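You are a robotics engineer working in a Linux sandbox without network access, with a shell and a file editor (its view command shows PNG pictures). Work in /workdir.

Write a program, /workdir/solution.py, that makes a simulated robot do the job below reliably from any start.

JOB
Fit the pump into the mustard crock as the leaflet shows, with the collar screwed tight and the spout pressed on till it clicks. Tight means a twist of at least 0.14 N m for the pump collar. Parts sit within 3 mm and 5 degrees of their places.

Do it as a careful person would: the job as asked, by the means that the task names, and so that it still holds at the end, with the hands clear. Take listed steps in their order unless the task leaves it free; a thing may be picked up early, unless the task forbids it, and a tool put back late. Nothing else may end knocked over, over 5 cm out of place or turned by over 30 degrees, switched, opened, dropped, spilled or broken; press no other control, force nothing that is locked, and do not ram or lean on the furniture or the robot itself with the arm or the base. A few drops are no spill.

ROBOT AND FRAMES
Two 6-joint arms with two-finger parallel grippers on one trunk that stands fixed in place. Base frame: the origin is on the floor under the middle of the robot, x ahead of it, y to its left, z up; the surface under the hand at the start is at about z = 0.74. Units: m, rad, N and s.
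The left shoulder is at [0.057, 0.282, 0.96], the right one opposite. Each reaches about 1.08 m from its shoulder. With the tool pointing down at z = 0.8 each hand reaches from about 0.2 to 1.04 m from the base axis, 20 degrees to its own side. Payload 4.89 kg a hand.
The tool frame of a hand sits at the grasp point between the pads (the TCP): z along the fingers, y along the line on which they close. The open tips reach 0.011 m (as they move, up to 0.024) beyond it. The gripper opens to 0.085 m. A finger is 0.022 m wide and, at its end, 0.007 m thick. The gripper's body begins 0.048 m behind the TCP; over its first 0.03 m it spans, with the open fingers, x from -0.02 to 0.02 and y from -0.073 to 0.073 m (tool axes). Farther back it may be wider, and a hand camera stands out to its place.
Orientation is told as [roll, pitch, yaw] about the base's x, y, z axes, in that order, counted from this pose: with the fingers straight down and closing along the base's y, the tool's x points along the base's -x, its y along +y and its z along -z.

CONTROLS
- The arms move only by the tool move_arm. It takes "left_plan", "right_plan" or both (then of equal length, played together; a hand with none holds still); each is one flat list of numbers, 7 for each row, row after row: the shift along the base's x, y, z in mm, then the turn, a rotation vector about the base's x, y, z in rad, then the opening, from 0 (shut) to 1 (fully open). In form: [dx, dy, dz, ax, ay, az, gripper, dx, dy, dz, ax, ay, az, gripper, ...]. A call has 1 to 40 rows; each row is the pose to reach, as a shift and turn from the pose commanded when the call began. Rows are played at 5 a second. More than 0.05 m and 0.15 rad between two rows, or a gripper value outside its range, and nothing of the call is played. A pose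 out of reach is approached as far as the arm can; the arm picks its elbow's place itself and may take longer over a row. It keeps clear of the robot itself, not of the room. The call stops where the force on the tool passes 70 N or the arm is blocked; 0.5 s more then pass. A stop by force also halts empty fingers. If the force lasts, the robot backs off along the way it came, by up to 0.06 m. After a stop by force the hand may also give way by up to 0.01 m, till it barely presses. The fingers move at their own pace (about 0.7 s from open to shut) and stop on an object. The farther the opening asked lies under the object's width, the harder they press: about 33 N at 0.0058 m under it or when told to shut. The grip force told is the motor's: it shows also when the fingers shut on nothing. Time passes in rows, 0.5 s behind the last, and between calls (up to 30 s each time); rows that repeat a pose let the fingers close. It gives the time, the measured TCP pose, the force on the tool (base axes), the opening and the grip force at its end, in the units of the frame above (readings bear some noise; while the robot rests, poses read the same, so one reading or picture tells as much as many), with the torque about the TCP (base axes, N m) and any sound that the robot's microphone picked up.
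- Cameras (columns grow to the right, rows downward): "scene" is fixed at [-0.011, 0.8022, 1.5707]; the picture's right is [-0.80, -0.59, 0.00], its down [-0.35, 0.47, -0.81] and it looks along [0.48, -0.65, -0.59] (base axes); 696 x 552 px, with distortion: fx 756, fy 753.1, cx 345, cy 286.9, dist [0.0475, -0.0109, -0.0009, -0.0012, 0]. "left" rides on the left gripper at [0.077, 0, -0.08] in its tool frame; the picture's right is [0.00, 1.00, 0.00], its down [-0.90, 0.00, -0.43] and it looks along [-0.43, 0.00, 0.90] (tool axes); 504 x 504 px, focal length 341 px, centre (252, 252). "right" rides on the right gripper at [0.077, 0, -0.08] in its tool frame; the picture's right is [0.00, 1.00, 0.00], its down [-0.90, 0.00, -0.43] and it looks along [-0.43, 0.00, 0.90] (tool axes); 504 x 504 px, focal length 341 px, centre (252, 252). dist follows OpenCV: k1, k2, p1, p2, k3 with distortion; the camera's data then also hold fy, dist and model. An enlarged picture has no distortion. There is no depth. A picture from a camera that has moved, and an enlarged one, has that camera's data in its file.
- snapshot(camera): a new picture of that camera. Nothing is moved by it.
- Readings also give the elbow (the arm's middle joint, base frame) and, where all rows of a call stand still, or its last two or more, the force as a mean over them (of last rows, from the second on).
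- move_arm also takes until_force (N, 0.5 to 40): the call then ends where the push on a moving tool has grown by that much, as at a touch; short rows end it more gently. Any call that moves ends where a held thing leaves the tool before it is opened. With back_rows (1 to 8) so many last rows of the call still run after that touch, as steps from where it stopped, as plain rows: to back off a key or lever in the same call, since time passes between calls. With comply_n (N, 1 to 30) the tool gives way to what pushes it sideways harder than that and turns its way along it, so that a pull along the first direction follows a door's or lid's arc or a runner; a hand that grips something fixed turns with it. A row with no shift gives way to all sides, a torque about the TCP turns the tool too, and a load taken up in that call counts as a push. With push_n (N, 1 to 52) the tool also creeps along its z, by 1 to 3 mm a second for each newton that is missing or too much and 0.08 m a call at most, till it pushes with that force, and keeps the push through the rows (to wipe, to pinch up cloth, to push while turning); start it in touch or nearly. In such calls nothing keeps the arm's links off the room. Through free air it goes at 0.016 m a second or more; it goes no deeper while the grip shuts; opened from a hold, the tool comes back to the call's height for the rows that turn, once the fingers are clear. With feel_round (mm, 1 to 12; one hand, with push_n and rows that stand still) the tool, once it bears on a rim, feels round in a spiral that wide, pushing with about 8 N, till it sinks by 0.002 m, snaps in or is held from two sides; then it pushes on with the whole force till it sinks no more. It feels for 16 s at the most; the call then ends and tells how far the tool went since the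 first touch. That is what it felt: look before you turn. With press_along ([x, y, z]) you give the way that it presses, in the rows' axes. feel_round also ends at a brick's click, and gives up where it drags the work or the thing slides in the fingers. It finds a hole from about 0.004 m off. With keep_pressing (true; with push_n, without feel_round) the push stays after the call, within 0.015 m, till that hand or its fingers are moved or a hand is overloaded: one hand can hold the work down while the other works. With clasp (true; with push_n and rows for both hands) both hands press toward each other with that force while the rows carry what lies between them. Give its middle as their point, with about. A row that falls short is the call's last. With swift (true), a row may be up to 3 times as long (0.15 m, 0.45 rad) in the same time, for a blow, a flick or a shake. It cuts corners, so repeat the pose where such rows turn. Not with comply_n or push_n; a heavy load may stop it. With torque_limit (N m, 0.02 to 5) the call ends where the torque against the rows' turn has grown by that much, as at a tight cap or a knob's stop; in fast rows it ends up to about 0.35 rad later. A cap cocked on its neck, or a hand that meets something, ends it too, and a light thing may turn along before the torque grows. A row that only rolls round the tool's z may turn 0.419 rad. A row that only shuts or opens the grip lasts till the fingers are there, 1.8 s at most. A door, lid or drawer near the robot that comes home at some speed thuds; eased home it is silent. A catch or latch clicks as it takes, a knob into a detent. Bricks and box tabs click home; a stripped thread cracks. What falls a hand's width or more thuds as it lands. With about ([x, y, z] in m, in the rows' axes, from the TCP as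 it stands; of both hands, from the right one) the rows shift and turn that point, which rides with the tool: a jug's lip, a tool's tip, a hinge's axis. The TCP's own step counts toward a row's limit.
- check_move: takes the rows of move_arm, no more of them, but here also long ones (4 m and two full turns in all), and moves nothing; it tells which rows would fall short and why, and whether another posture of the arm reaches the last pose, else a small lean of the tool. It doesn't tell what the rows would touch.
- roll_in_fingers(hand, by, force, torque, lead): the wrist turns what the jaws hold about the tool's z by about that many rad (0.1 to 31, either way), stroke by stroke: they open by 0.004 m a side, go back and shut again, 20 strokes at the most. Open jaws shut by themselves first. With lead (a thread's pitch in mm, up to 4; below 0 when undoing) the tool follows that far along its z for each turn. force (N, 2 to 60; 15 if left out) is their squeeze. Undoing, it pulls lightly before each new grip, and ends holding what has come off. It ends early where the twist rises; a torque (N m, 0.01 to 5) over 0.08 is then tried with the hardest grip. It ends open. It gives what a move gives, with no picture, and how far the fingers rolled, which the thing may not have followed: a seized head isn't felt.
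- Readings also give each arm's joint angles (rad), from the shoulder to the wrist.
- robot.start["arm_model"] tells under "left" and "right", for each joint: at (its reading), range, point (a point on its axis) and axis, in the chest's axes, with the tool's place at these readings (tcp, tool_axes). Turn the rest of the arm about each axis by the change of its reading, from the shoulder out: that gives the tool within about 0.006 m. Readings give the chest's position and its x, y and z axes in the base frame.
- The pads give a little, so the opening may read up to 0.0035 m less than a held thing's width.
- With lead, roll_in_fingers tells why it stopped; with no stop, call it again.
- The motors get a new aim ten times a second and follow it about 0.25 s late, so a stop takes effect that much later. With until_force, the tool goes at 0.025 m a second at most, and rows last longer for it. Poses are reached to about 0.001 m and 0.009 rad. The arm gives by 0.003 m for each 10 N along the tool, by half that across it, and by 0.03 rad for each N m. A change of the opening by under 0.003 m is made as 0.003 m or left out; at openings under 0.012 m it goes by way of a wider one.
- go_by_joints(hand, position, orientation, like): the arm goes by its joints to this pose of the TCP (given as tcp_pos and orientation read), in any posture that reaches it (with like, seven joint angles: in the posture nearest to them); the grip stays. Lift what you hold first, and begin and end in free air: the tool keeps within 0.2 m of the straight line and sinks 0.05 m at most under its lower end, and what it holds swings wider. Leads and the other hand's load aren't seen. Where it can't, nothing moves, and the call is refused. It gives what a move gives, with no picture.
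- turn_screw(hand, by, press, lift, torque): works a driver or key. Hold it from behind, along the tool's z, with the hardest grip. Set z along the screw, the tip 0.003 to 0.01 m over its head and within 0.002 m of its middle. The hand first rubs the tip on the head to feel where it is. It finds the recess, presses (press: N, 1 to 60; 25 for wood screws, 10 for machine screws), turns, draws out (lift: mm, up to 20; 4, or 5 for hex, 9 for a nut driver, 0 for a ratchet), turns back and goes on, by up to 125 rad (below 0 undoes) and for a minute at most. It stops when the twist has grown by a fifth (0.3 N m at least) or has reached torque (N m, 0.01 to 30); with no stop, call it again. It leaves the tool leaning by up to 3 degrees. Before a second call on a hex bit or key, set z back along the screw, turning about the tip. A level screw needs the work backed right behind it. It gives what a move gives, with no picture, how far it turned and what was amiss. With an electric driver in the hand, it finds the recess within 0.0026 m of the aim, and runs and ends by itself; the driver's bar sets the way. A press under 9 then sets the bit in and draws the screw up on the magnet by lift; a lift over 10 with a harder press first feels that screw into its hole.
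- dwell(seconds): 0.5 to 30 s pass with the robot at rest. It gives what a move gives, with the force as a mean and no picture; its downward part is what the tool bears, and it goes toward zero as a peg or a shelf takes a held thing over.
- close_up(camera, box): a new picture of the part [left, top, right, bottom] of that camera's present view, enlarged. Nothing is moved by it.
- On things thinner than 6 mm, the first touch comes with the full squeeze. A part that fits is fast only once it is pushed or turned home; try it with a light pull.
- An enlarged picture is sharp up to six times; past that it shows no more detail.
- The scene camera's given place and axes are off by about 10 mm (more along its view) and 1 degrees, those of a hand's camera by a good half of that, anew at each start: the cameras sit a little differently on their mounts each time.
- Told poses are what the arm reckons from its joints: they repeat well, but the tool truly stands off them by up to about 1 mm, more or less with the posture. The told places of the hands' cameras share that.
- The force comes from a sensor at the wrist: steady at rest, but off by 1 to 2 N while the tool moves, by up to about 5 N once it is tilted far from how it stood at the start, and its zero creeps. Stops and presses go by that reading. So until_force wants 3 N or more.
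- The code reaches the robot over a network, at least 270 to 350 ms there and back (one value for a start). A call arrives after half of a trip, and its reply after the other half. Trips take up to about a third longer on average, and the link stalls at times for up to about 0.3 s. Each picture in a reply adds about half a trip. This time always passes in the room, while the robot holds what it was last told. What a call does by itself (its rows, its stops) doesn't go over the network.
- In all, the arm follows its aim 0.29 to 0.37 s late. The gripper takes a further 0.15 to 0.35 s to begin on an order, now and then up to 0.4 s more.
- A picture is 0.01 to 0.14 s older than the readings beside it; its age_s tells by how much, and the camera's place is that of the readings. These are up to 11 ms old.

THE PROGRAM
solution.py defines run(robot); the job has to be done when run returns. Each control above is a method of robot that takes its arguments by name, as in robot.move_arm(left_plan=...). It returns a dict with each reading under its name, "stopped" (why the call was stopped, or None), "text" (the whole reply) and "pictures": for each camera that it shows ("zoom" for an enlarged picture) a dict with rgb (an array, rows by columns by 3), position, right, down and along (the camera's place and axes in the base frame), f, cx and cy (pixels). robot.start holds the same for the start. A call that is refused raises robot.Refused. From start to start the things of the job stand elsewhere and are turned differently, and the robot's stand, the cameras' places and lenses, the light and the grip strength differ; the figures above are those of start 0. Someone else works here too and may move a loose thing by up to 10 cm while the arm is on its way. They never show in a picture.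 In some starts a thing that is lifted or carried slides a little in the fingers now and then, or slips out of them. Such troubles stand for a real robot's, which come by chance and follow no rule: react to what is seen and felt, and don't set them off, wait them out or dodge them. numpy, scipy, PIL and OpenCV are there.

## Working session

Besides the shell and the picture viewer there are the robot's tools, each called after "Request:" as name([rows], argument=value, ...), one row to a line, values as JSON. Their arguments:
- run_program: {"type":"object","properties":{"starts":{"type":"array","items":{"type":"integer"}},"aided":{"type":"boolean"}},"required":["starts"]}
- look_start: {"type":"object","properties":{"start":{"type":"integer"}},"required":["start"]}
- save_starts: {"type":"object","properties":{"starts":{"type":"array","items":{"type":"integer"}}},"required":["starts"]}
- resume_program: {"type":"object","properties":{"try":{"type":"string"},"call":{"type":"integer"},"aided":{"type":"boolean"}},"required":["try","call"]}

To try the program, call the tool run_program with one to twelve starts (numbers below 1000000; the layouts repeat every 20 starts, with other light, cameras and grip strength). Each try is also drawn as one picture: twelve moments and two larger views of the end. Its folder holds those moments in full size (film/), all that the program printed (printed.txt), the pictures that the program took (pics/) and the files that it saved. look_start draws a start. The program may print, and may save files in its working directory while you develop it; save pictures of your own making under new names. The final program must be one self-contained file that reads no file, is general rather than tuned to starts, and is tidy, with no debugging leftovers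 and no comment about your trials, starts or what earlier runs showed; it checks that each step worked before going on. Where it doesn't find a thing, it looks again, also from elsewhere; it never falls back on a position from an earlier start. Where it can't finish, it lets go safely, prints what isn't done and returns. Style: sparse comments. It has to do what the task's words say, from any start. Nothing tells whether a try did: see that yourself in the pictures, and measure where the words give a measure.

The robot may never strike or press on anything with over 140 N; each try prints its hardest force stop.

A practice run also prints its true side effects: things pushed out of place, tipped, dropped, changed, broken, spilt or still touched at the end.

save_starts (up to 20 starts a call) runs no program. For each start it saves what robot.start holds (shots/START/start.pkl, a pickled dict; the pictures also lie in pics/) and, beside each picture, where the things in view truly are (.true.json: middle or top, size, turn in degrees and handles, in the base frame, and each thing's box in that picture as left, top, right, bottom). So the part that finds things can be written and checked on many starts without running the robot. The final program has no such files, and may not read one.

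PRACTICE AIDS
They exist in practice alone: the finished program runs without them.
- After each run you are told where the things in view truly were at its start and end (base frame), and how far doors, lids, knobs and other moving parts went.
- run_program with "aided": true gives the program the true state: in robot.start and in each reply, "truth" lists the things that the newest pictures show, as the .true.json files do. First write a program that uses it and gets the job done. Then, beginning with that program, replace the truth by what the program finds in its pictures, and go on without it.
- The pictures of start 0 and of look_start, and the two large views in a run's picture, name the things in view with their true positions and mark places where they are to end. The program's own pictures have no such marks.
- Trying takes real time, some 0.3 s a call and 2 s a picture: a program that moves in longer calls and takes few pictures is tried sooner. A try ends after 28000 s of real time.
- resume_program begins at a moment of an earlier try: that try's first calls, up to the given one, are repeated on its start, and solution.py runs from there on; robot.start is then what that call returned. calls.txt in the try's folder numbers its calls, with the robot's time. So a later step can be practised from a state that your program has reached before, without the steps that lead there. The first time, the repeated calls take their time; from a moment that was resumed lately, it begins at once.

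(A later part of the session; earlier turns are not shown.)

View /tmp/a.png

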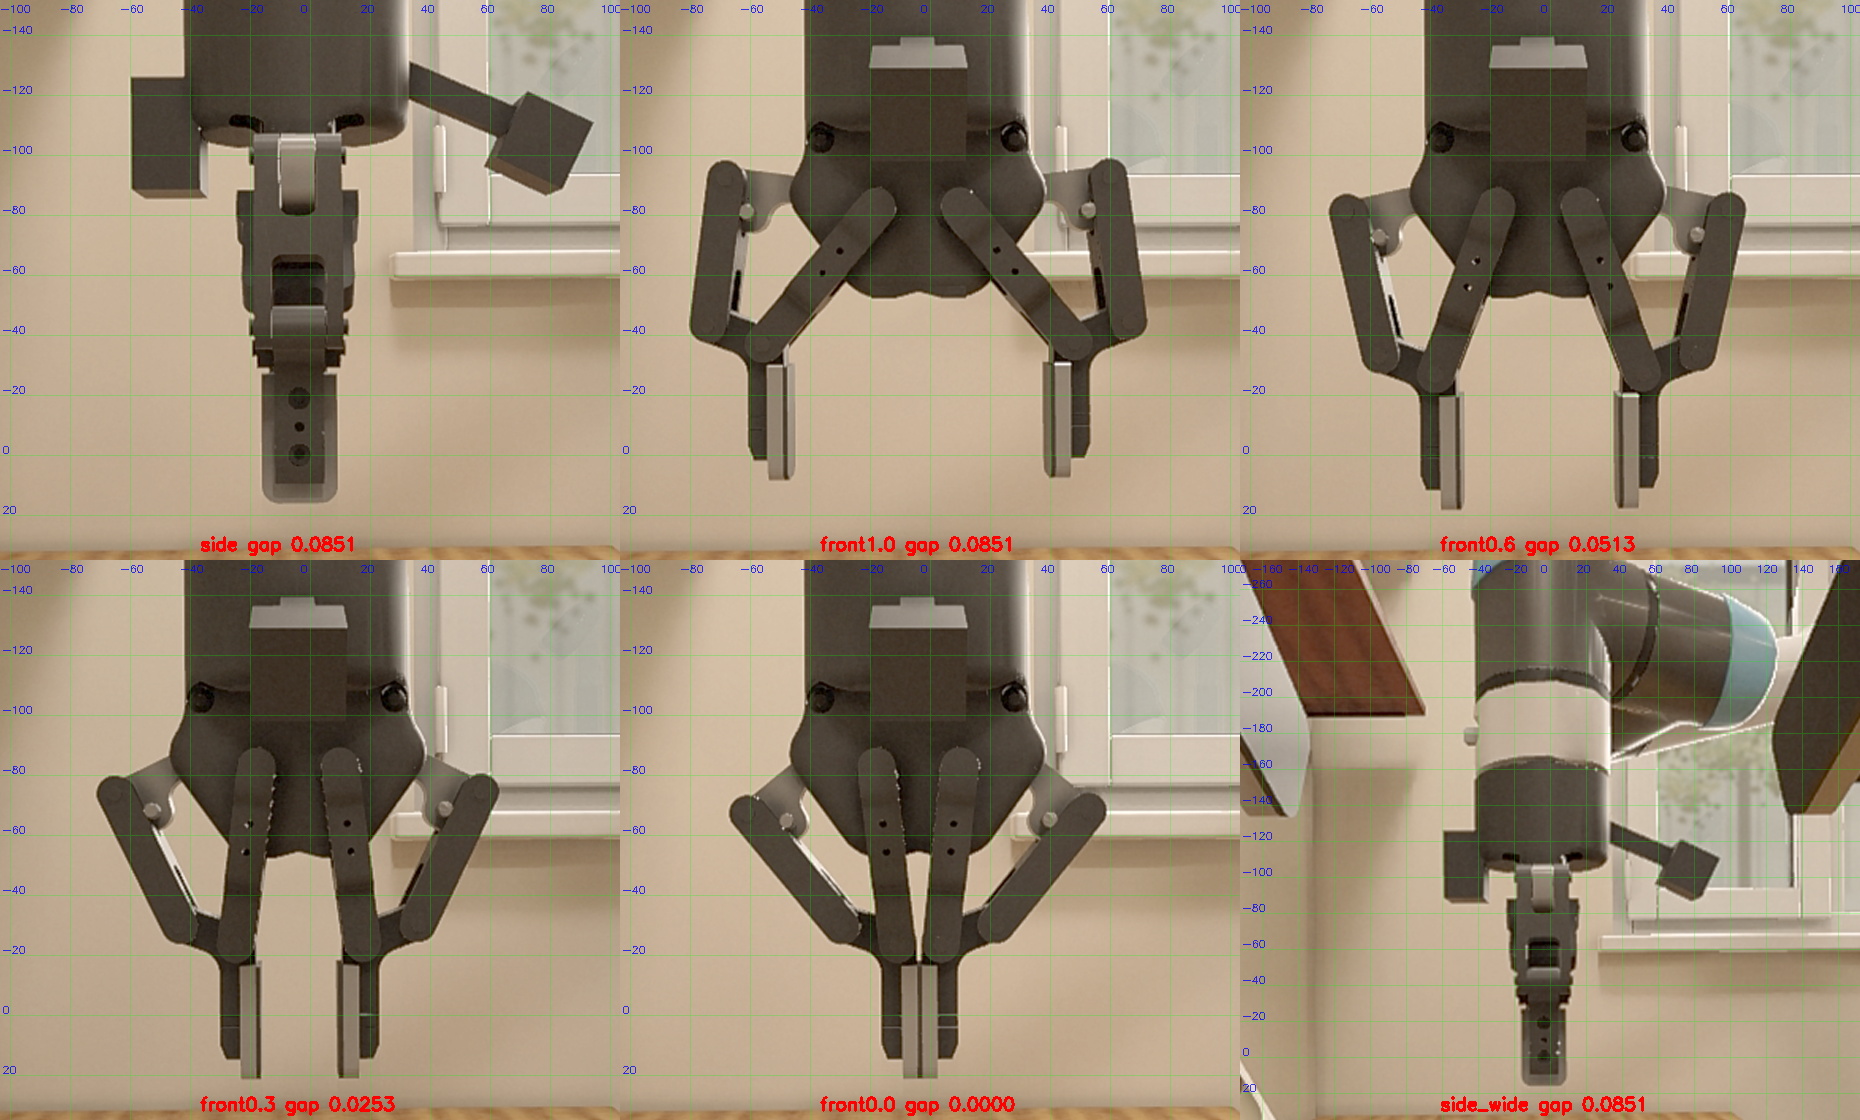

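```bash
mkdir -p /workdir/src && cd /workdir && cat > src/a_geom.py <<'EOF'
"""Fits the pump into the mustard crock: barrel, ball, plunger, collar, spout."""
import itertools

import cv2
import numpy as np
from scipy import ndimage
from scipy.spatial.transform import Rotation

MM = 0.001
DEG = np.pi / 180
UP = np.array([0.0, 0.0, 1.0])
FINGERS_DOWN = np.diag([-1.0, 1.0, -1.0])
FULL_GAP = 0.085
TABLE_Z = 0.74
CAMERA_AT = np.array([0.077, 0.0, -0.08])
CAMERA_TILT = 25.47 * DEG


class GiveUp(Exception):
    """A step cannot be finished."""


# ---------------------------------------------------------------- poses

def turn(vector):
    return Rotation.from_rotvec(vector).as_matrix()


def turn_of(matrix):
    return Rotation.from_matrix(matrix).as_rotvec()


def yawed(angle):
    return turn(UP * angle)


def unit(vector):
    return vector / (np.linalg.norm(vector, axis=-1, keepdims=True) + 1e-12)


def wrapped(angle):
    return (angle + np.pi) % (2 * np.pi) - np.pi


def heading(vector):
    return np.arctan2(vector[1], vector[0])


def swing(start, end):
    """Rotation vector of the shortest turn from one direction to another."""
    axis = np.cross(start, end)
    angle = np.arctan2(np.linalg.norm(axis), start @ end)
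    if np.linalg.norm(axis) < 1e-9:
        axis = np.cross(start, [0.6, 0.8, 0.01])
    return unit(axis) * angle


def frame(position=(0, 0, 0), axes=np.eye(3)):
    pose = np.eye(4)
    pose[:3, :3], pose[:3, 3] = axes, position
    return pose


def inverse(pose):
    return frame(-pose[:3, :3].T @ pose[:3, 3], pose[:3, :3].T)


def placed(pose, points):
    return np.asarray(points) @ pose[:3, :3].T + pose[:3, 3]


def shifted(pose, shift):
    return frame(pose[:3, 3] + shift, pose[:3, :3])


def twisted(pose, twist, pivot):
    """The pose shifted by twist[:3] and turned by twist[3:] about the pivot."""
    spin = turn(twist[3:])
    return frame(pivot + spin @ (pose[:3, 3] - pivot) + twist[:3], spin @ pose[:3, :3])


def tilt_of(pose):
    return np.arccos(np.clip(pose[2, 2], -1, 1))


def tool_axes(yaw, pitch=0.0):
    return yawed(yaw) @ turn([0, pitch, 0]) @ FINGERS_DOWN


def viewpoint(target, distance, azimuth, elevation):
    """The tool pose from which the hand's camera looks straight at the target."""
    axes = tool_axes(azimuth, elevation + CAMERA_TILT - np.pi / 2)
    sight = np.array([-np.sin(CAMERA_TILT), 0, np.cos(CAMERA_TILT)])
    return frame(target - axes @ (distance * sight + CAMERA_AT), axes)
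EOF
cat > src/k_chain.py <<'EOF'


# ---------------------------------------------------------------- arms

class Chain:
    """Kinematics of one arm, for trying out paths before they are run."""

    def __init__(self, model, chest):
        self.live = [i for i, axis in enumerate(model['axis']) if any(axis)]
        self.zero = np.array(model['at'])[self.live]
        self.limits = np.array(model['range'])[self.live]
        self.points = placed(chest, np.array(model['point'])[self.live])
        self.axes = unit(np.array(model['axis'])[self.live] @ chest[:3, :3].T)
        self.tool = chest @ frame(model['tcp'], turn(turn_of(np.array(model['tool_axes']).T)))

    def forward(self, joints):
        spins = turn(self.axes * (joints - self.zero)[:, None])
        pose, points, axes = np.eye(4), [], []
        for spin, point, axis in zip(spins, self.points, self.axes):
            points.append(placed(pose, point))
            axes.append(pose[:3, :3] @ axis)
            pose = pose @ frame(point - spin @ point, spin)
        return pose @ self.tool, np.array(points), np.array(axes)

    def follow(self, poses, joints):
        """Joint angles and wrist points along the poses; None if the arm can't follow."""
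        wrists = []
        for goal in poses:
            before = joints
            for _ in range(8):
                pose, points, axes = self.forward(joints)
                error = np.r_[goal[:3, 3] - pose[:3, 3], turn_of(goal[:3, :3] @ pose[:3, :3].T)]
                if np.abs(error).max() < 0.002:
                    break
                jacobian = np.vstack([np.cross(axes, pose[:3, 3] - points).T, axes.T])
                joints = joints + np.linalg.solve(jacobian.T @ jacobian + 1e-5 * np.eye(6), jacobian.T @ error)
            else:
                return None
            room = np.minimum(joints - self.limits[:, 0], self.limits[:, 1] - joints)
            straight = abs(np.sin(joints[4])) < 0.25 or joints[2] < 0.3
            if room.min() < 0.06 or straight or np.abs(joints - before).max() > 0.6:
                return None
            wrists.append(points[3:])
        return joints, np.array(wrists)


def between(start, end, step=0.04, turn_step=0.13, extra_turns=0):
    """Poses on the straight line to end; the roll about the tool's z may go the long way round."""
    shift = end[:3, 3] - start[:3, 3]
    lean = swing(start[:3, 2], end[:3, 2])
    rest = (turn(lean) @ start[:3, :3]).T @ end[:3, :3]
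    roll = heading(rest[:, 0]) + 2 * np.pi * extra_turns
    count = int(max(np.linalg.norm(shift) / step, np.hypot(np.linalg.norm(lean), roll) / turn_step)) + 1
    return [frame(start[:3, 3] + shift * s, turn(lean * s) @ start[:3, :3] @ yawed(roll * s))
            for s in np.arange(1, count + 1) / count]


def rows_of(start, poses, opening):
    rows, last = [], np.zeros(3)
    for pose in poses:
        vector = turn_of(pose[:3, :3] @ start[:3, :3].T)
        last = min((vector + k * 2 * np.pi * unit(vector) for k in (0, -1, 1)),
                   key=lambda option: np.linalg.norm(option - last))
        rows += [*(pose[:3, 3] - start[:3, 3]) / MM, *last, opening]
    return [float(value) for value in rows]
EOF
cat > dev/collect.py <<'EOF'
import pickle
def run(robot):
    state = {'r': robot.start}
    chest = frame(robot.start['chest position'], np.array(robot.start['chest axes']).T)
    chains = {s: Chain(robot.start['arm_model'][s], chest) for s in ('left', 'right')}
    known = {t['name']: t for t in robot.start['truth']}
    def pose(s):
        r = state['r']; return frame(r[s + '_tcp_pos'], Rotation.from_euler('xyz', r[s + '_orientation']).as_matrix() @ FINGERS_DOWN)
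    def go(s, goal):
        a = pose(s); top = max(1.0, min(a[2, 3], goal[2, 3]))
        u = shifted(a, UP * max(0, top - a[2, 3])); o = shifted(goal, UP * max(0, top - goal[2, 3]))
        q = np.array(state['r'][s + '_joint angles'])[chains[s].live]
        for k in (0, 1, -1):
            poses = between(a, u) + between(u, o, extra_turns=k) + between(o, goal)
            if chains[s].follow(poses, q) is None: continue
            st = int(np.ceil(len(poses) / 39)); sub = poses[st - 1::st] + poses[-1:]
            c = robot.check_move(**{s + '_plan': rows_of(a, sub, 1.0)})
            if 'every row is in reach' not in c['text']:
                LOG.append(c['text']); continue
            poses.append(goal)
            for i in range(0, len(poses), 40):
                state['r'] = robot.move_arm(**{s + '_plan': rows_of(a, poses[i:i + 40], 1.0)}); a = poses[i:i + 40][-1]
            return np.linalg.norm(pose(s)[:3, 3] - goal[:3, 3]) < 0.003
        return False
    D = []; LOG = []
    def shot(s, tag, P, dist, az, el, zoom=1):
        if not go(s, viewpoint(np.array(P), dist, az * DEG, el * DEG)):
            LOG.append(f'no {s} {tag} {az} {el}'); return
        h = int(252 / zoom)
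        r = robot.close_up(camera=s, box=[252 - h, 252 - h, 252 + h, 252 + h])
        for t in r['truth']: known[t['name']] = t
        D.append(dict(r['pictures']['zoom'], side=s, tag=tag, tool=pose(s)))
    park = lambda s, sg: go(s, frame([0.45, 0.42 * sg, 1.1], tool_axes(0)))
    C = np.array(known['mustard crock']['centre']) + [0, 0, 0.02]
    for s, sg in (('left', 1), ('right', -1)):
        park('right' if s == 'left' else 'left', -sg)
        G = [C[0] - 0.03, C[1] + sg * 0.18, 0.76]
        shot(s, 'survey', G, 0.42, 0, 90)
        shot(s, 'survey', G, 0.42, -sg * 80, 55)
        shot(s, 'cal', C, 0.3, -sg * 80, 40)
        shot(s, 'cal', C, 0.28, -sg * 150, 65)
        shot(s, 'cal', C + [-0.03, 0.03 * sg, 0], 0.28, 0, 90)
        shot(s, 'cal', C, 0.28, sg * 70, 65)
        shot(s, 'cal', C, 0.3, 0, 40)
        for n in ('pump barrel', 'valve ball', 'pump plunger', 'pump collar', 'pump spout'):
            if n not in known: continue
            P = np.array(known[n]['centre'])
            if (P[1] - C[1]) * sg < 0: continue
            z = {'pump barrel': 2.5, 'valve ball': 5, 'pump plunger': 2.5, 'pump collar': 4, 'pump spout': 2.8}[n]
            shot(s, n, P, 0.27, 0, 85, z)
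            shot(s, n, P, 0.27, -sg * 80, 45, z)
            shot(s, n, P, 0.27, 0 if P[0] > 0.5 else -sg * 170, 50, z)
    pickle.dump(dict(views=D, truth=known, log=LOG, start={k: v for k, v in robot.start.items() if k != 'pictures'}), open('data.pkl', 'wb'))
EOF
cat src/a_geom.py src/k_chain.py dev/collect.py > solution.py
```

```text
(no output)
```

Request:
run_program(starts=[16,9,7,8], aided=true)

```text
start 16: the program ran to its end; ended at 155 s after 91 calls; force stops 0; side effects: none; picture: runs/011_start16/film.png
truly, at the start (base frame, m): pump barrel middle [0.698, 0.132, 0.805], turned -53.0 degrees; valve ball middle [0.532, 0.125, 0.767], turned -90.0 degrees; pump plunger middle [0.413, -0.009, 0.749], turned -99.0 degrees; pump collar middle [0.686, -0.136, 0.769], turned 74.0 degrees; pump spout middle [0.458, -0.259, 0.756], turned 1.0 degrees; mustard crock middle [0.592, -0.015, 0.809], turned -90.0 degrees; mustard pump leaflet middle [0.852, 0.085, 0.873], turned -90.0 degrees; blue prep board middle [0.592, -0.015, 0.771], turned -90.0 degrees
truly, at the end (base frame, m): pump barrel middle [0.698, 0.132, 0.805], turned -53.0 degrees; valve ball middle [0.532, 0.125, 0.767], turned -90.0 degrees; pump plunger middle [0.413, -0.009, 0.749], turned -99.0 degrees; pump collar middle [0.686, -0.136, 0.769], turned 74.0 degrees; pump spout middle [0.458, -0.259, 0.756], turned 1.0 degrees; mustard crock middle [0.592, -0.015, 0.809], turned -90.0 degrees; blue prep board middle [0.592, -0.015, 0.771], turned -90.0 degrees

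start 9: the program ran to its end; ended at 143 s after 91 calls; force stops 0; side effects: none; picture: runs/011_start9/film.png
truly, at the start (base frame, m): pump barrel middle [0.675, 0.277, 0.805], turned -81.0 degrees; valve ball middle [0.532, 0.175, 0.767], turned -90.0 degrees; pump plunger middle [0.478, -0.041, 0.798], turned -87.0 degrees; pump collar middle [0.688, -0.164, 0.769], turned 144.0 degrees; pump spout middle [0.445, -0.177, 0.752], turned -70.0 degrees; mustard crock middle [0.592, 0.035, 0.809], turned -90.0 degrees; blue prep board middle [0.592, 0.035, 0.771], turned -90.0 degrees
truly, at the end (base frame, m): pump barrel middle [0.675, 0.277, 0.805], turned -81.0 degrees; valve ball middle [0.532, 0.175, 0.767], turned -90.0 degrees; pump plunger middle [0.478, -0.041, 0.798], turned -87.0 degrees; pump collar middle [0.688, -0.164, 0.769], turned 144.0 degrees; pump spout middle [0.445, -0.177, 0.752], turned -70.0 degrees; mustard crock middle [0.592, 0.035, 0.809], turned -90.0 degrees; blue prep board middle [0.592, 0.035, 0.771], turned -90.0 degrees; mustard pump leaflet middle [0.861, 0.019, 0.873], turned -90.0 degrees

start 7: the program ran to its end; ended at 155 s after 91 calls; force stops 0; side effects: none; picture: runs/011_start7/film.png
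truly, at the start (base frame, m): pump barrel middle [0.682, 0.208, 0.805], turned -180.0 degrees; valve ball middle [0.532, 0.125, 0.767], turned -90.0 degrees; pump plunger middle [0.407, 0.046, 0.749], turned 70.0 degrees; pump collar middle [0.628, -0.174, 0.769], turned 175.0 degrees; pump spout middle [0.495, -0.222, 0.767], turned -119.0 degrees; mustard crock middle [0.592, -0.015, 0.809], turned -90.0 degrees; blue prep board middle [0.592, -0.015, 0.771], turned -90.0 degrees
truly, at the end (base frame, m): pump barrel middle [0.682, 0.208, 0.805], turned -180.0 degrees; valve ball middle [0.532, 0.125, 0.767], turned -90.0 degrees; pump plunger middle [0.407, 0.046, 0.749], turned 70.0 degrees; pump collar middle [0.628, -0.174, 0.769], turned 175.0 degrees; pump spout middle [0.495, -0.222, 0.767], turned -119.0 degrees; mustard crock middle [0.592, -0.015, 0.809], turned -90.0 degrees; blue prep board middle [0.592, -0.015, 0.771], turned -90.0 degrees; mustard pump leaflet middle [0.858, -0.024, 0.873], turned -89.0 degrees

start 8: the program ran to its end; ended at 140 s after 91 calls; force stops 0; side effects: none; picture: runs/011_start8/film.png
truly, at the start (base frame, m): pump barrel middle [0.739, 0.124, 0.805], turned 95.0 degrees; valve ball middle [0.582, 0.075, 0.767], turned -90.0 degrees; pump plunger middle [0.629, 0.067, 0.798], turned 86.0 degrees; pump collar middle [0.748, -0.203, 0.769], turned -85.0 degrees; pump spout middle [0.597, -0.195, 0.767], turned 53.0 degrees; mustard crock middle [0.642, -0.065, 0.809], turned -90.0 degrees; blue prep board middle [0.642, -0.065, 0.771], turned -90.0 degrees
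truly, at the end (base frame, m): pump barrel middle [0.739, 0.124, 0.805], turned 95.0 degrees; valve ball middle [0.582, 0.075, 0.767], turned -90.0 degrees; pump plunger middle [0.629, 0.067, 0.798], turned 86.0 degrees; pump collar middle [0.748, -0.203, 0.769], turned -85.0 degrees; pump spout middle [0.597, -0.195, 0.767], turned 53.0 degrees; mustard crock middle [0.642, -0.065, 0.809], turned -90.0 degrees; blue prep board middle [0.642, -0.065, 0.771], turned -90.0 degrees; mustard pump leaflet middle [0.9, -0.096, 0.873], turned -88.0 degrees
```

```bash
cd /workdir; python3 - <<'EOF'
import pickle,glob,cv2,numpy as np
for f in sorted(glob.glob('runs/011_*/data.pkl')):
    D=pickle.load(open(f,'rb')); print(f,len(D['views']),[l[:110] for l in D['log']])
D=pickle.load(open('runs/011_start16/data.pkl','rb'))
S=240;nc=8;V=D['views'];W=np.zeros((S*4,S*nc,3),np.uint8)
for i,v in enumerate(V):
    W[(i//nc)*S:(i//nc+1)*S,(i%nc)*S:(i%nc+1)*S]=cv2.resize(v['rgb'][::-1,::-1,::-1],(S,S),interpolation=cv2.INTER_AREA)
cv2.imwrite('/tmp/a.png',W)
EOF
```

```text
runs/011_start16/data.pkl 29 []
runs/011_start7/data.pkl 29 []
runs/011_start8/data.pkl 29 []
runs/011_start9/data.pkl 29 []
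```

View /tmp/a.png

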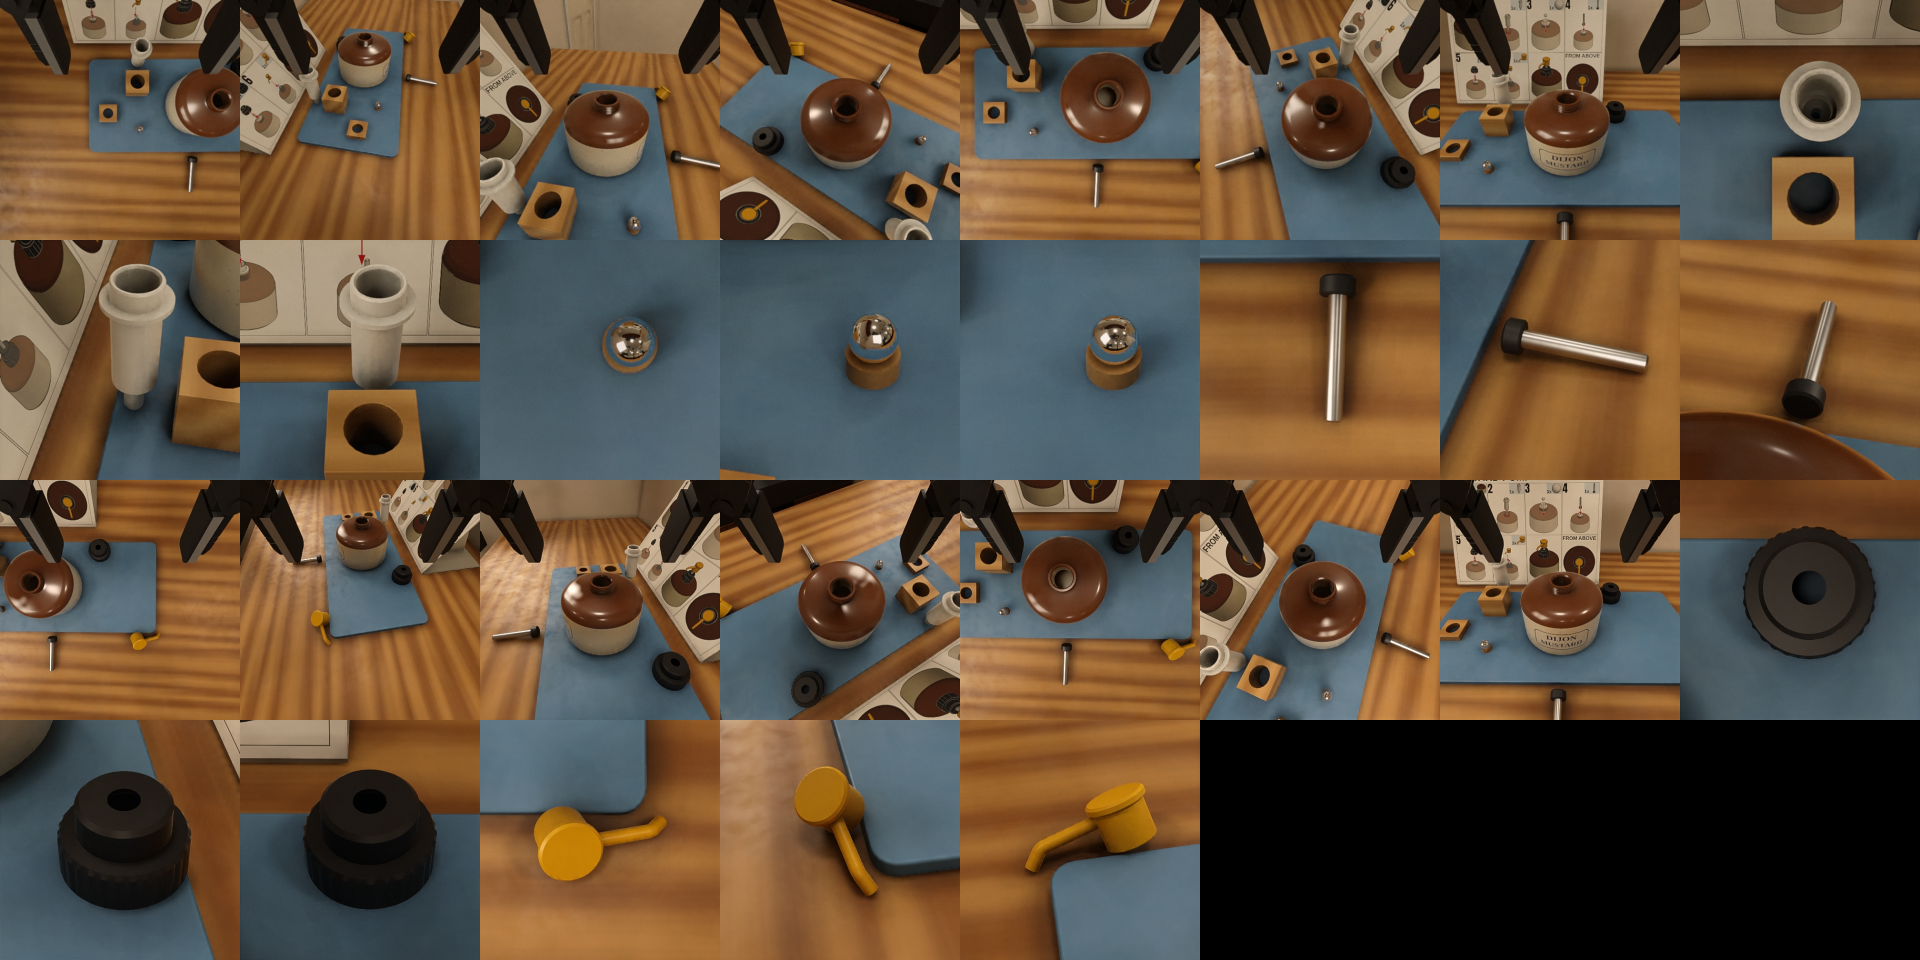

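```bash
cd /workdir && cat > src/b_solids.py <<'EOF'


# ---------------------------------------------------------------- solids

class Lathe:
    """A turned solid. The profile runs from bottom to top in mm: (r, z), with a third
    entry where the corner shows as a line."""

    def __init__(self, profile, colour=None, place=np.eye(4)):
        self.colour, self.place = colour, place
        self.r, self.z = np.array([corner[:2] for corner in profile], float).T * MM
        self.dr, self.dz = np.diff(self.r), np.diff(self.z)
        self.length = np.hypot(self.dr, self.dz)
        self.normal = np.c_[self.dz, -self.dr] / self.length[:, None]
        step = np.clip(self.r.max() / 9, 1.5 * MM, 4 * MM)
        counts = np.ceil(2 * np.pi * self.r[1:-1] / step).astype(int)
        self.ring = np.repeat(np.arange(1, len(profile) - 1), counts)
        self.ring_angle = np.concatenate([(np.arange(n) + 0.5) * 2 * np.pi / n for n in counts])
        self.marked = np.array([len(corner) > 2 for corner in profile])[self.ring]
        counts = np.where(self.dz > 0, self.length // step, 0).astype(int)
        self.flank = np.repeat(np.arange(len(counts)), counts)
        self.flank_at = np.concatenate([(np.arange(n) + 0.5) / max(n, 1) for n in counts])
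        area = np.cumsum((self.r[1:] + self.r[:-1]) * self.length)
        count = int(np.pi * area[-1] / (2.5 * step) ** 2) + 8
        spot = np.interp((np.arange(count) + 0.5) / count * area[-1], np.r_[0, area], np.arange(len(profile)))
        face, angle = spot.astype(int), np.arange(count) * 2.39996
        self.skin = placed(place, self.on_face(face, spot - face, angle))
        self.skin_normal = self.spun(*self.normal[face].T, angle) @ place[:3, :3].T

    @staticmethod
    def spun(r, z, angle):
        return np.stack([r * np.cos(angle), r * np.sin(angle), z], -1)

    def on_face(self, face, part, angle):
        return self.spun(self.r[face] + part * self.dr[face], self.z[face] + part * self.dz[face], angle)

    def edges(self, eye):
        """Points, tangents and outward normals of the lines seen from eye, and which are outline."""
        eye = placed(inverse(self.place), eye)
        points = self.spun(self.r[self.ring], self.z[self.ring], self.ring_angle)
        normals = [self.spun(*self.normal[self.ring - k].T, self.ring_angle) for k in (0, 1)]
        facing = [np.sum(normal * (eye - points), 1) > 0 for normal in normals]
        outline = facing[0] != facing[1]
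        keep = outline | (self.marked & facing[0])
        tangents = self.spun(1.0, 0 * self.ring_angle, self.ring_angle + np.pi / 2)
        found = [(points[keep], tangents[keep], unit(sum(normals))[keep], outline[keep])]
        face = self.flank
        cosine = (self.r[face] + (eye[2] - self.z[face]) * self.dr[face] / self.dz[face]) / (np.hypot(*eye[:2]) + 1e-9)
        keep = np.abs(cosine) < 0.98
        face = face[keep]
        for side in (1, -1):
            angle = heading(eye) + side * np.arccos(cosine[keep])
            found.append((self.on_face(face, self.flank_at[keep], angle),
                          unit(self.spun(self.dr[face], self.dz[face], angle)),
                          self.spun(*self.normal[face].T, angle), np.ones(len(face), bool)))
        points, tangents, normals, outline = (np.concatenate(column) for column in zip(*found))
        axes = self.place[:3, :3].T
        return placed(self.place, points), tangents @ axes, normals @ axes, outline

    def hides(self, points, eye):
        back = inverse(self.place)
        start = placed(back, points)
        ray = placed(back, eye) - start
        rise = np.where(np.abs(ray[:, 2:]) < 1e-4, 1e-4, ray[:, 2:])
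        t0, t1 = (self.z[:-1] - start[:, 2:]) / rise, self.dz / rise
        x0, y0 = start[:, :1] + t0 * ray[:, :1], start[:, 1:2] + t0 * ray[:, 1:2]
        x1, y1 = t1 * ray[:, :1], t1 * ray[:, 1:2]
        a = x1 * x1 + y1 * y1 - self.dr ** 2 + 1e-18
        b = x0 * x1 + y0 * y1 - self.r[:-1] * self.dr
        square = b * b - a * (x0 * x0 + y0 * y0 - self.r[:-1] ** 2)
        hit = np.zeros(len(start), bool)
        for side in (1, -1):
            s = (side * np.sqrt(np.abs(square)) - b) / a
            t = t0 + s * t1
            hit |= ((square > 0) & (s >= 0) & (s <= 1) & (t > 0) & (t < 1)).any(1)
        return hit

    def distance(self, points):
        """Distance to the solid, taken as a stack of filled cylinders."""
        local = placed(inverse(self.place), points)
        wall = self.dz > 0
        out = np.hypot(local[:, :1], local[:, 1:2]) - np.maximum(self.r[:-1], self.r[1:])[wall]
        over = np.abs(local[:, 2:] - (self.z[:-1] + self.dz / 2)[wall]) - self.dz[wall] / 2
        return (np.hypot(out.clip(0), over.clip(0)) + np.maximum(out, over).clip(None, 0)).min(1)


class Box:
    """A block given by its spans in mm; lines are the (start, end) pairs that are fitted to pictures."""

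    colour = None

    def __init__(self, x, y, z, lines=(), place=np.eye(4)):
        spans = np.sort(np.array([x, y, z], float), 1) * MM
        self.place = place @ frame(spans.mean(1))
        self.half = np.ptp(spans, axis=1) / 2
        grid = np.stack(np.meshgrid(*[np.linspace(-h, h, int(h / (4 * MM)) + 2) for h in self.half]), -1).reshape(-1, 3)
        self.skin = placed(self.place, grid[(np.abs(grid) > self.half - 1e-6).any(1)])
        self.lines = [placed(place, np.array(line) * MM) for line in lines]

    def edges(self, eye):
        found = [(np.zeros((0, 3)), np.zeros((0, 3)))]
        for start, end in self.lines:
            count = int(np.linalg.norm(end - start) / (5 * MM))
            found.append((np.linspace(start, end, count), np.tile(unit(end - start), (count, 1))))
        points, tangents = (np.concatenate(column) for column in zip(*found))
        normals = np.cross(tangents, self.place[:3, 2])
        far = np.sum(normals * (eye - points), 1) < 0
        return points[far], tangents[far], normals[far], far[far]

    def hides(self, points, eye):
        back = inverse(self.place)
        start = placed(back, points)
        ray = placed(back, eye) - start + 1e-12
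        low, high = (-self.half - start) / ray, (self.half - start) / ray
        return np.minimum(low, high).max(1).clip(0) < np.maximum(low, high).min(1).clip(None, 1)

    def distance(self, points):
        out = np.abs(placed(inverse(self.place), points)) - self.half
        return np.linalg.norm(out.clip(0), axis=1) + out.max(1).clip(None, 0)


class Shape:
    def __init__(self, *solids):
        self.solids = solids
        self.skin = np.concatenate([solid.skin for solid in solids])
        self.middle = self.skin.mean(0)
        self.radius = np.linalg.norm(self.skin - self.middle, axis=1).max() + 3 * MM


class Body:
    """A shape at a pose in the base frame."""

    def __init__(self, shape, pose):
        self.shape, self.pose = shape, pose
        self.middle = placed(pose, shape.middle)

    def skin(self):
        return placed(self.pose, self.shape.skin)

    def hides(self, points, eye):
        hidden = np.zeros(len(points), bool)
        near = np.linalg.norm(np.cross(unit(points - eye), self.middle - eye), axis=1) < self.shape.radius
        if near.any():
            back = inverse(self.pose)
            points, eye = placed(back, points[near]), placed(back, eye)
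            hidden[near] = np.any([solid.hides(points, eye) for solid in self.shape.solids], 0)
        return hidden

    def distance(self, points, cap=0.05):
        points = points[np.linalg.norm(points - self.middle, axis=1) < self.shape.radius + cap]
        if not len(points):
            return cap
        points = placed(inverse(self.pose), points)
        return min(cap, *(solid.distance(points).min() for solid in self.shape.solids))

    def edges(self, eye, others=()):
        """Points, tangents, normals and outline flags of the lines that nothing hides from eye."""
        local = placed(inverse(self.pose), eye)
        points, tangents, normals, outline = (
            np.concatenate(column) for column in zip(*(solid.edges(local) for solid in self.shape.solids)))
        axes = self.pose[:3, :3].T
        points, tangents, normals = placed(self.pose, points), tangents @ axes, normals @ axes
        keep = self.shows(points + 0.15 * MM * normals, eye, others)
        return points[keep], tangents[keep], normals[keep], outline[keep]

    def faces(self, eye, others=()):
        """Surface points seen from eye, by colour."""
        found = []
        for solid in self.shape.solids:
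            if solid.colour:
                points, normals = placed(self.pose, solid.skin), solid.skin_normal @ self.pose[:3, :3].T
                front = np.sum(normals * unit(eye - points), 1) > 0.35
                points = points[front] + 0.15 * MM * normals[front]
                found.append((solid.colour, points[self.shows(points, eye, others)]))
        return found

    def shows(self, points, eye, others):
        return ~np.any([body.hides(points, eye) for body in (self, *others)], 0)


def tube(start, end, radius, colour):
    start, end = np.array(start, float), np.array(end, float)
    length = np.linalg.norm(end - start)
    place = frame(start * MM, turn(swing(UP, unit(end - start))))
    return Lathe([(0, 0), (radius, 0), (radius, length), (0, length)], colour, place)
EOF
cat > src/c_models.py <<'EOF'


def tip_reach(gap):
    """How far the finger tips reach beyond the TCP at this opening."""
    return np.sqrt(0.05715 ** 2 - (gap / 2 - 0.0049) ** 2) - 0.033


def hand_shape(gap):
    half, tip = gap / 2 / MM, tip_reach(gap) / MM
    boxes = [Box((-20, 20), (-42, 42), (-100, -49)), Box((-57, -31), (-15, 15), (-123, -83)),
             Box((62, 98), (-14, 14), (-118, -83)), Lathe([(0, -210), (39, -210), (39, -100), (0, -100)])]
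    for side in (1, -1):
        boxes += [Box((-11, 11), (side * half, side * (half + 7)), (tip - 38, tip)),
                  Box((-9, 9), (side * (half + 7), side * (half + 14)), (tip - 40, tip - 6)),
                  Box((-19, 19), (side * half, side * (half + 33)), (tip - 62, tip - 38)),
                  Box((-19, 19), (side * half / 2, side * (63 + half * 0.3)), (-96, tip - 62))]
    return Shape(*boxes)


def board_shape():
    corners = np.array([(120, -270), (120, 270), (-120, 270), (-120, -270)], float)
    lines = []
    for start, end in zip(corners, np.roll(corners, -1, 0)):
        inset = 25 * unit(end - start)
        lines.append(([*(start + inset), 0], [*(end - inset), 0]))
    return Shape(Box((-120, 120), (-270, 270), (-12, 0), lines))


# Each part's origin is the middle of its foot; the spout's nozzle points along its x.
LINE = True
BOARD = board_shape()
CROCK = Shape(
    Lathe([(0, 0), (70, 0), (75, 5), (75, 72, LINE), (75, 76), (0, 76)], 'cream'),
    Lathe([(0, 76), (75, 76), (74, 83), (70, 89), (62, 93), (45, 97), (22, 100), (22, 113), (21, 115), (18, 115),
           (16.2, 113, LINE), (16.2, 95), (0, 95)], 'brown'))
BARREL = Shape(Lathe([(0, 0), (7, 0), (7, 17), (15, 25), (15, 92), (21, 92), (21, 95), (15, 95), (15, 107),
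                      (13, 107, LINE), (13, 52), (0, 52)], 'white'))
BALL = Shape(Lathe([(8 * np.sin(a), 8 - 8 * np.cos(a)) for a in np.linspace(0, np.pi, 13)], 'steel'))
PLUNGER = Shape(Lathe([(0, 0), (11, 0), (12, 1), (12, 11), (11, 12), (0, 12)], 'black'),
                Lathe([(0, 12), (6, 12), (6, 91), (4.7, 92, LINE), (0, 92)], 'steel'))
COLLAR = Shape(Lathe([(0, 16), (22.5, 16), (22.5, 0, LINE), (27, 0), (27, 18), (25.5, 20), (20, 20), (20, 33),
                      (18, 35, LINE), (6.7, 35, LINE), (6.7, 20), (0, 20)], 'black'))
SPOUT = Shape(Lathe([(0, 14), (6.2, 14), (6.2, 2), (8, 0, LINE), (16, 0), (16, 25), (18, 25), (18, 28.5), (16.5, 30, LINE),
                     (0, 30)], 'yellow'),
              tube((14, 0, 19), (52, 0, 19), 4.5, 'yellow'), tube((52, 0, 19), (62, 0, 10), 4, 'yellow'))
EOF
cat > src/d_view.py <<'EOF'


# ---------------------------------------------------------------- pictures

class View:
    """A hand camera's picture with the camera's pose (x right, y down, z along)."""

    def __init__(self, picture, side, mount, hands):
        self.side, self.hands = side, hands
        axes = turn(turn_of(np.column_stack([picture[axis] for axis in ('right', 'down', 'along')])))
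        self.told = frame(picture['position'], axes)
        self.pose = self.told @ mount
        self.f, self.centre = picture['f'], np.array([picture['cx'], picture['cy']]) - 0.5
        self.rgb = cv2.GaussianBlur(picture['rgb'].astype(np.float32), (0, 0), 0.8)
        self.size = np.array(self.rgb.shape[1::-1])
        self.layers = {}

    @property
    def eye(self):
        return self.pose[:3, 3]

    def project(self, points):
        local = (points - self.eye) @ self.pose[:3, :3]
        return local[..., :2] / local[..., 2:].clip(0.005) * self.f + self.centre

    def inside(self, pixels, margin=3):
        return ((pixels > margin) & (pixels < self.size - 1 - margin)).all(-1)

    def on_plane(self, pixels, height):
        rays = np.c_[(pixels - self.centre) / self.f, np.ones(len(pixels))] @ self.pose[:3, :3].T
        return self.eye + rays * (height - self.eye[2]) / rays[:, 2:].clip(None, -1e-3)

    def pixel_size(self, point):
        return max((point - self.eye) @ self.pose[:3, 2], 0.02) / self.f

    def lines(self, body, others=()):
        """The body's visible line points, their pixels, outward image normals and outline flags."""
        points, tangents, normals, outline = body.edges(self.eye, (*self.hands, *others))
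        pixels = self.project(points)
        along = unit(self.project(points + 1e-4 * tangents) - pixels)
        across = np.c_[along[:, 1], -along[:, 0]]
        across[np.sum(across * (self.project(points + 1e-4 * normals) - pixels), 1) < 0] *= -1
        keep = self.inside(pixels)
        return points[keep], pixels[keep], across[keep], outline[keep]

    def edge_offsets(self, pixels, across, reach):
        """Distance to the best edge across each line point, and the edge's weight (0: none)."""
        steps = np.arange(-np.ceil(reach) - 1.5, np.ceil(reach) + 1.6, 0.5)
        along = np.c_[-across[:, 1], across[:, 0]]
        grid = pixels[:, None] + across[:, None] * steps[:, None]
        profile = sum(sampled(self.rgb, grid + k * along[:, None]) for k in (-1.5, 0, 1.5)) / 3
        change = (profile[:, 2:] - profile[:, :-2]) @ CONTRAST
        strength = np.linalg.norm(change, axis=2) / (profile.mean((1, 2))[:, None] + 40)
        left, middle, right = strength[:, :-2], strength[:, 1:-1], strength[:, 2:]
        weight = ((middle >= left) & (middle > right)) * middle ** 2 / (middle ** 2 + 0.03 ** 2)
        best = np.argmax(weight * middle ** 0.3 * np.exp(-(steps[2:-2] / reach) ** 2), 1)
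        left, middle, right, weight = (a[np.arange(len(best)), best] for a in (left, middle, right, weight))
        fine = (0.25 * (left - right) / np.minimum(left - 2 * middle + right, -1e-9)).clip(-0.25, 0.25)
        return steps[2:-2][best] + fine, weight


# Brightness and two colour differences; colour counts more, as shadows and wood grain have little.
CONTRAST = np.array([[1 / 3, 1 / 3, 1 / 3], [0.7, 0, -0.7], [-0.7, 1.4, -0.7]], np.float32).T


def sampled(image, pixels):
    pixels = pixels.astype(np.float32)
    return cv2.remap(image, pixels[..., 0], pixels[..., 1], cv2.INTER_LINEAR, borderMode=cv2.BORDER_REPLICATE)


def edge_equations(view, body, others, reach):
    """For each line point: its place, the pixels per metre that a shift moves it across its line,
    the offset of the edge found there, and a robust weight."""
    points, pixels, across, _ = view.lines(body, others)
    if len(points) < 4:
        return np.zeros((0, 3)), np.zeros((0, 3)), np.zeros(0), np.zeros(0)
    reach = float(np.clip(reach / view.pixel_size(body.middle), 1.5, 30))
    offset, weight = view.edge_offsets(pixels, across, reach)
    depth = (points - view.eye) @ view.pose[:3, 2]
    slope = np.c_[across * view.f, -np.sum(across * (pixels - view.centre), 1)] / depth[:, None]
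    return points, slope @ view.pose[:3, :3].T, offset, weight / (1 + (2.5 * offset / reach) ** 2)


def twist_rows(points, slope, pivot):
    return np.c_[slope, np.cross(points - pivot, slope)]
EOF
cat > dev/lib.py <<'EOF'
import glob,pickle,sys,time
for _f in sorted(glob.glob('/workdir/src/*.py')):
    exec(compile(open(_f).read(),_f,'exec'))
OPEN=hand_shape(0.085)
def load(f):
    D=pickle.load(open(f,'rb'))
    V=[]
    for p in D['views']:
        v=View(p,p['side'],np.eye(4),[Body(OPEN,p['tool'])]); v.tag=p['tag']; v.raw=p['rgb']; V.append(v)
    return D,V
def draw(v,bodies,others=(),scale=1,crop=None,gamma=1.0,size=None,flip=True):
    im=np.clip((getattr(v,'raw',v.rgb)/255.)**gamma*255,0,255).astype(np.uint8)[:,:,::-1]
    x0=y0=0
    if crop is not None:
        c=v.project(bodies[0].middle); h=int(crop/v.pixel_size(bodies[0].middle))
        x0,y0=int(c[0])-h,int(c[1])-h
        im=cv2.warpAffine(np.ascontiguousarray(im),np.float32([[1,0,-x0],[0,1,-y0]]),(2*h,2*h))
    if size: scale=size/im.shape[0]
    im=cv2.resize(im,(int(round(im.shape[1]*scale)),int(round(im.shape[0]*scale))),interpolation=cv2.INTER_CUBIC)
    for b in bodies:
        _,px,_,o=v.lines(b,[x for x in list(bodies)+list(others) if x is not b])
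        for p,oo in zip(px,o):
            q=((p-[x0,y0]+0.5)*scale-0.5)*16
            cv2.circle(im,(int(q[0]),int(q[1])),14,(0,255,0) if oo else (255,0,255),-1,cv2.LINE_AA,4)
    return im[::-1,::-1].copy() if flip else im
def sheet(ims,nc,f='/tmp/a.png'):
    h,w=ims[0].shape[:2]; nr=(len(ims)+nc-1)//nc; W=np.zeros((nr*h,nc*w,3),np.uint8)
    for i,im in enumerate(ims): W[(i//nc)*h:(i//nc+1)*h,(i%nc)*w:(i%nc+1)*w]=cv2.resize(im,(w,h))
    cv2.imwrite(f,W)
EOF
cat > dev/t1.py <<'EOF'
exec(open('/workdir/dev/lib.py').read())
o=pickle.load(open('runs/003_start0/shots.pkl','rb'))
C=Body(CROCK,frame([0.592,-0.015,0.752]))
def fit(b,v,dof=3):
    for reach in (8,6,4,3,2,1.5,1,1,0.7,0.5):
        P,S,off,w=edge_equations(v,b,(),reach*MM)
        J=twist_rows(P,S,b.middle)
        H=(J.T*w)@J+np.diag([1e5]*3+[1e3,1e3,1e6]); x=np.linalg.solve(H,(J.T*w)@off)
        b=Body(b.shape,twisted(b.pose,x,b.middle))
    return b
ims=[]
for n,b in (('crock',C),('barrel',Body(BARREL,frame([0.657,0.18,0.752]))),('collar',Body(COLLAR,frame([0.638,-0.191,0.752])))):
    v=View(o[n],'left',np.eye(4),[]); v.raw=o[n]['rgb']
    b=fit(b,v); print(b.pose[:3,3],tilt_of(b.pose)/DEG)
    ims.append(draw(v,[b],size=660,gamma=0.7))
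sheet(ims,3)
EOF
python3 dev/t1.py
```

```text
[ 0.58575332 -0.01480253  0.74801045] 3.1331988430082114
[0.66105415 0.18054086 0.7456528 ] 4.343541338431074
[ 0.62967845 -0.19904378  0.75506166] 5.202302369162724
```

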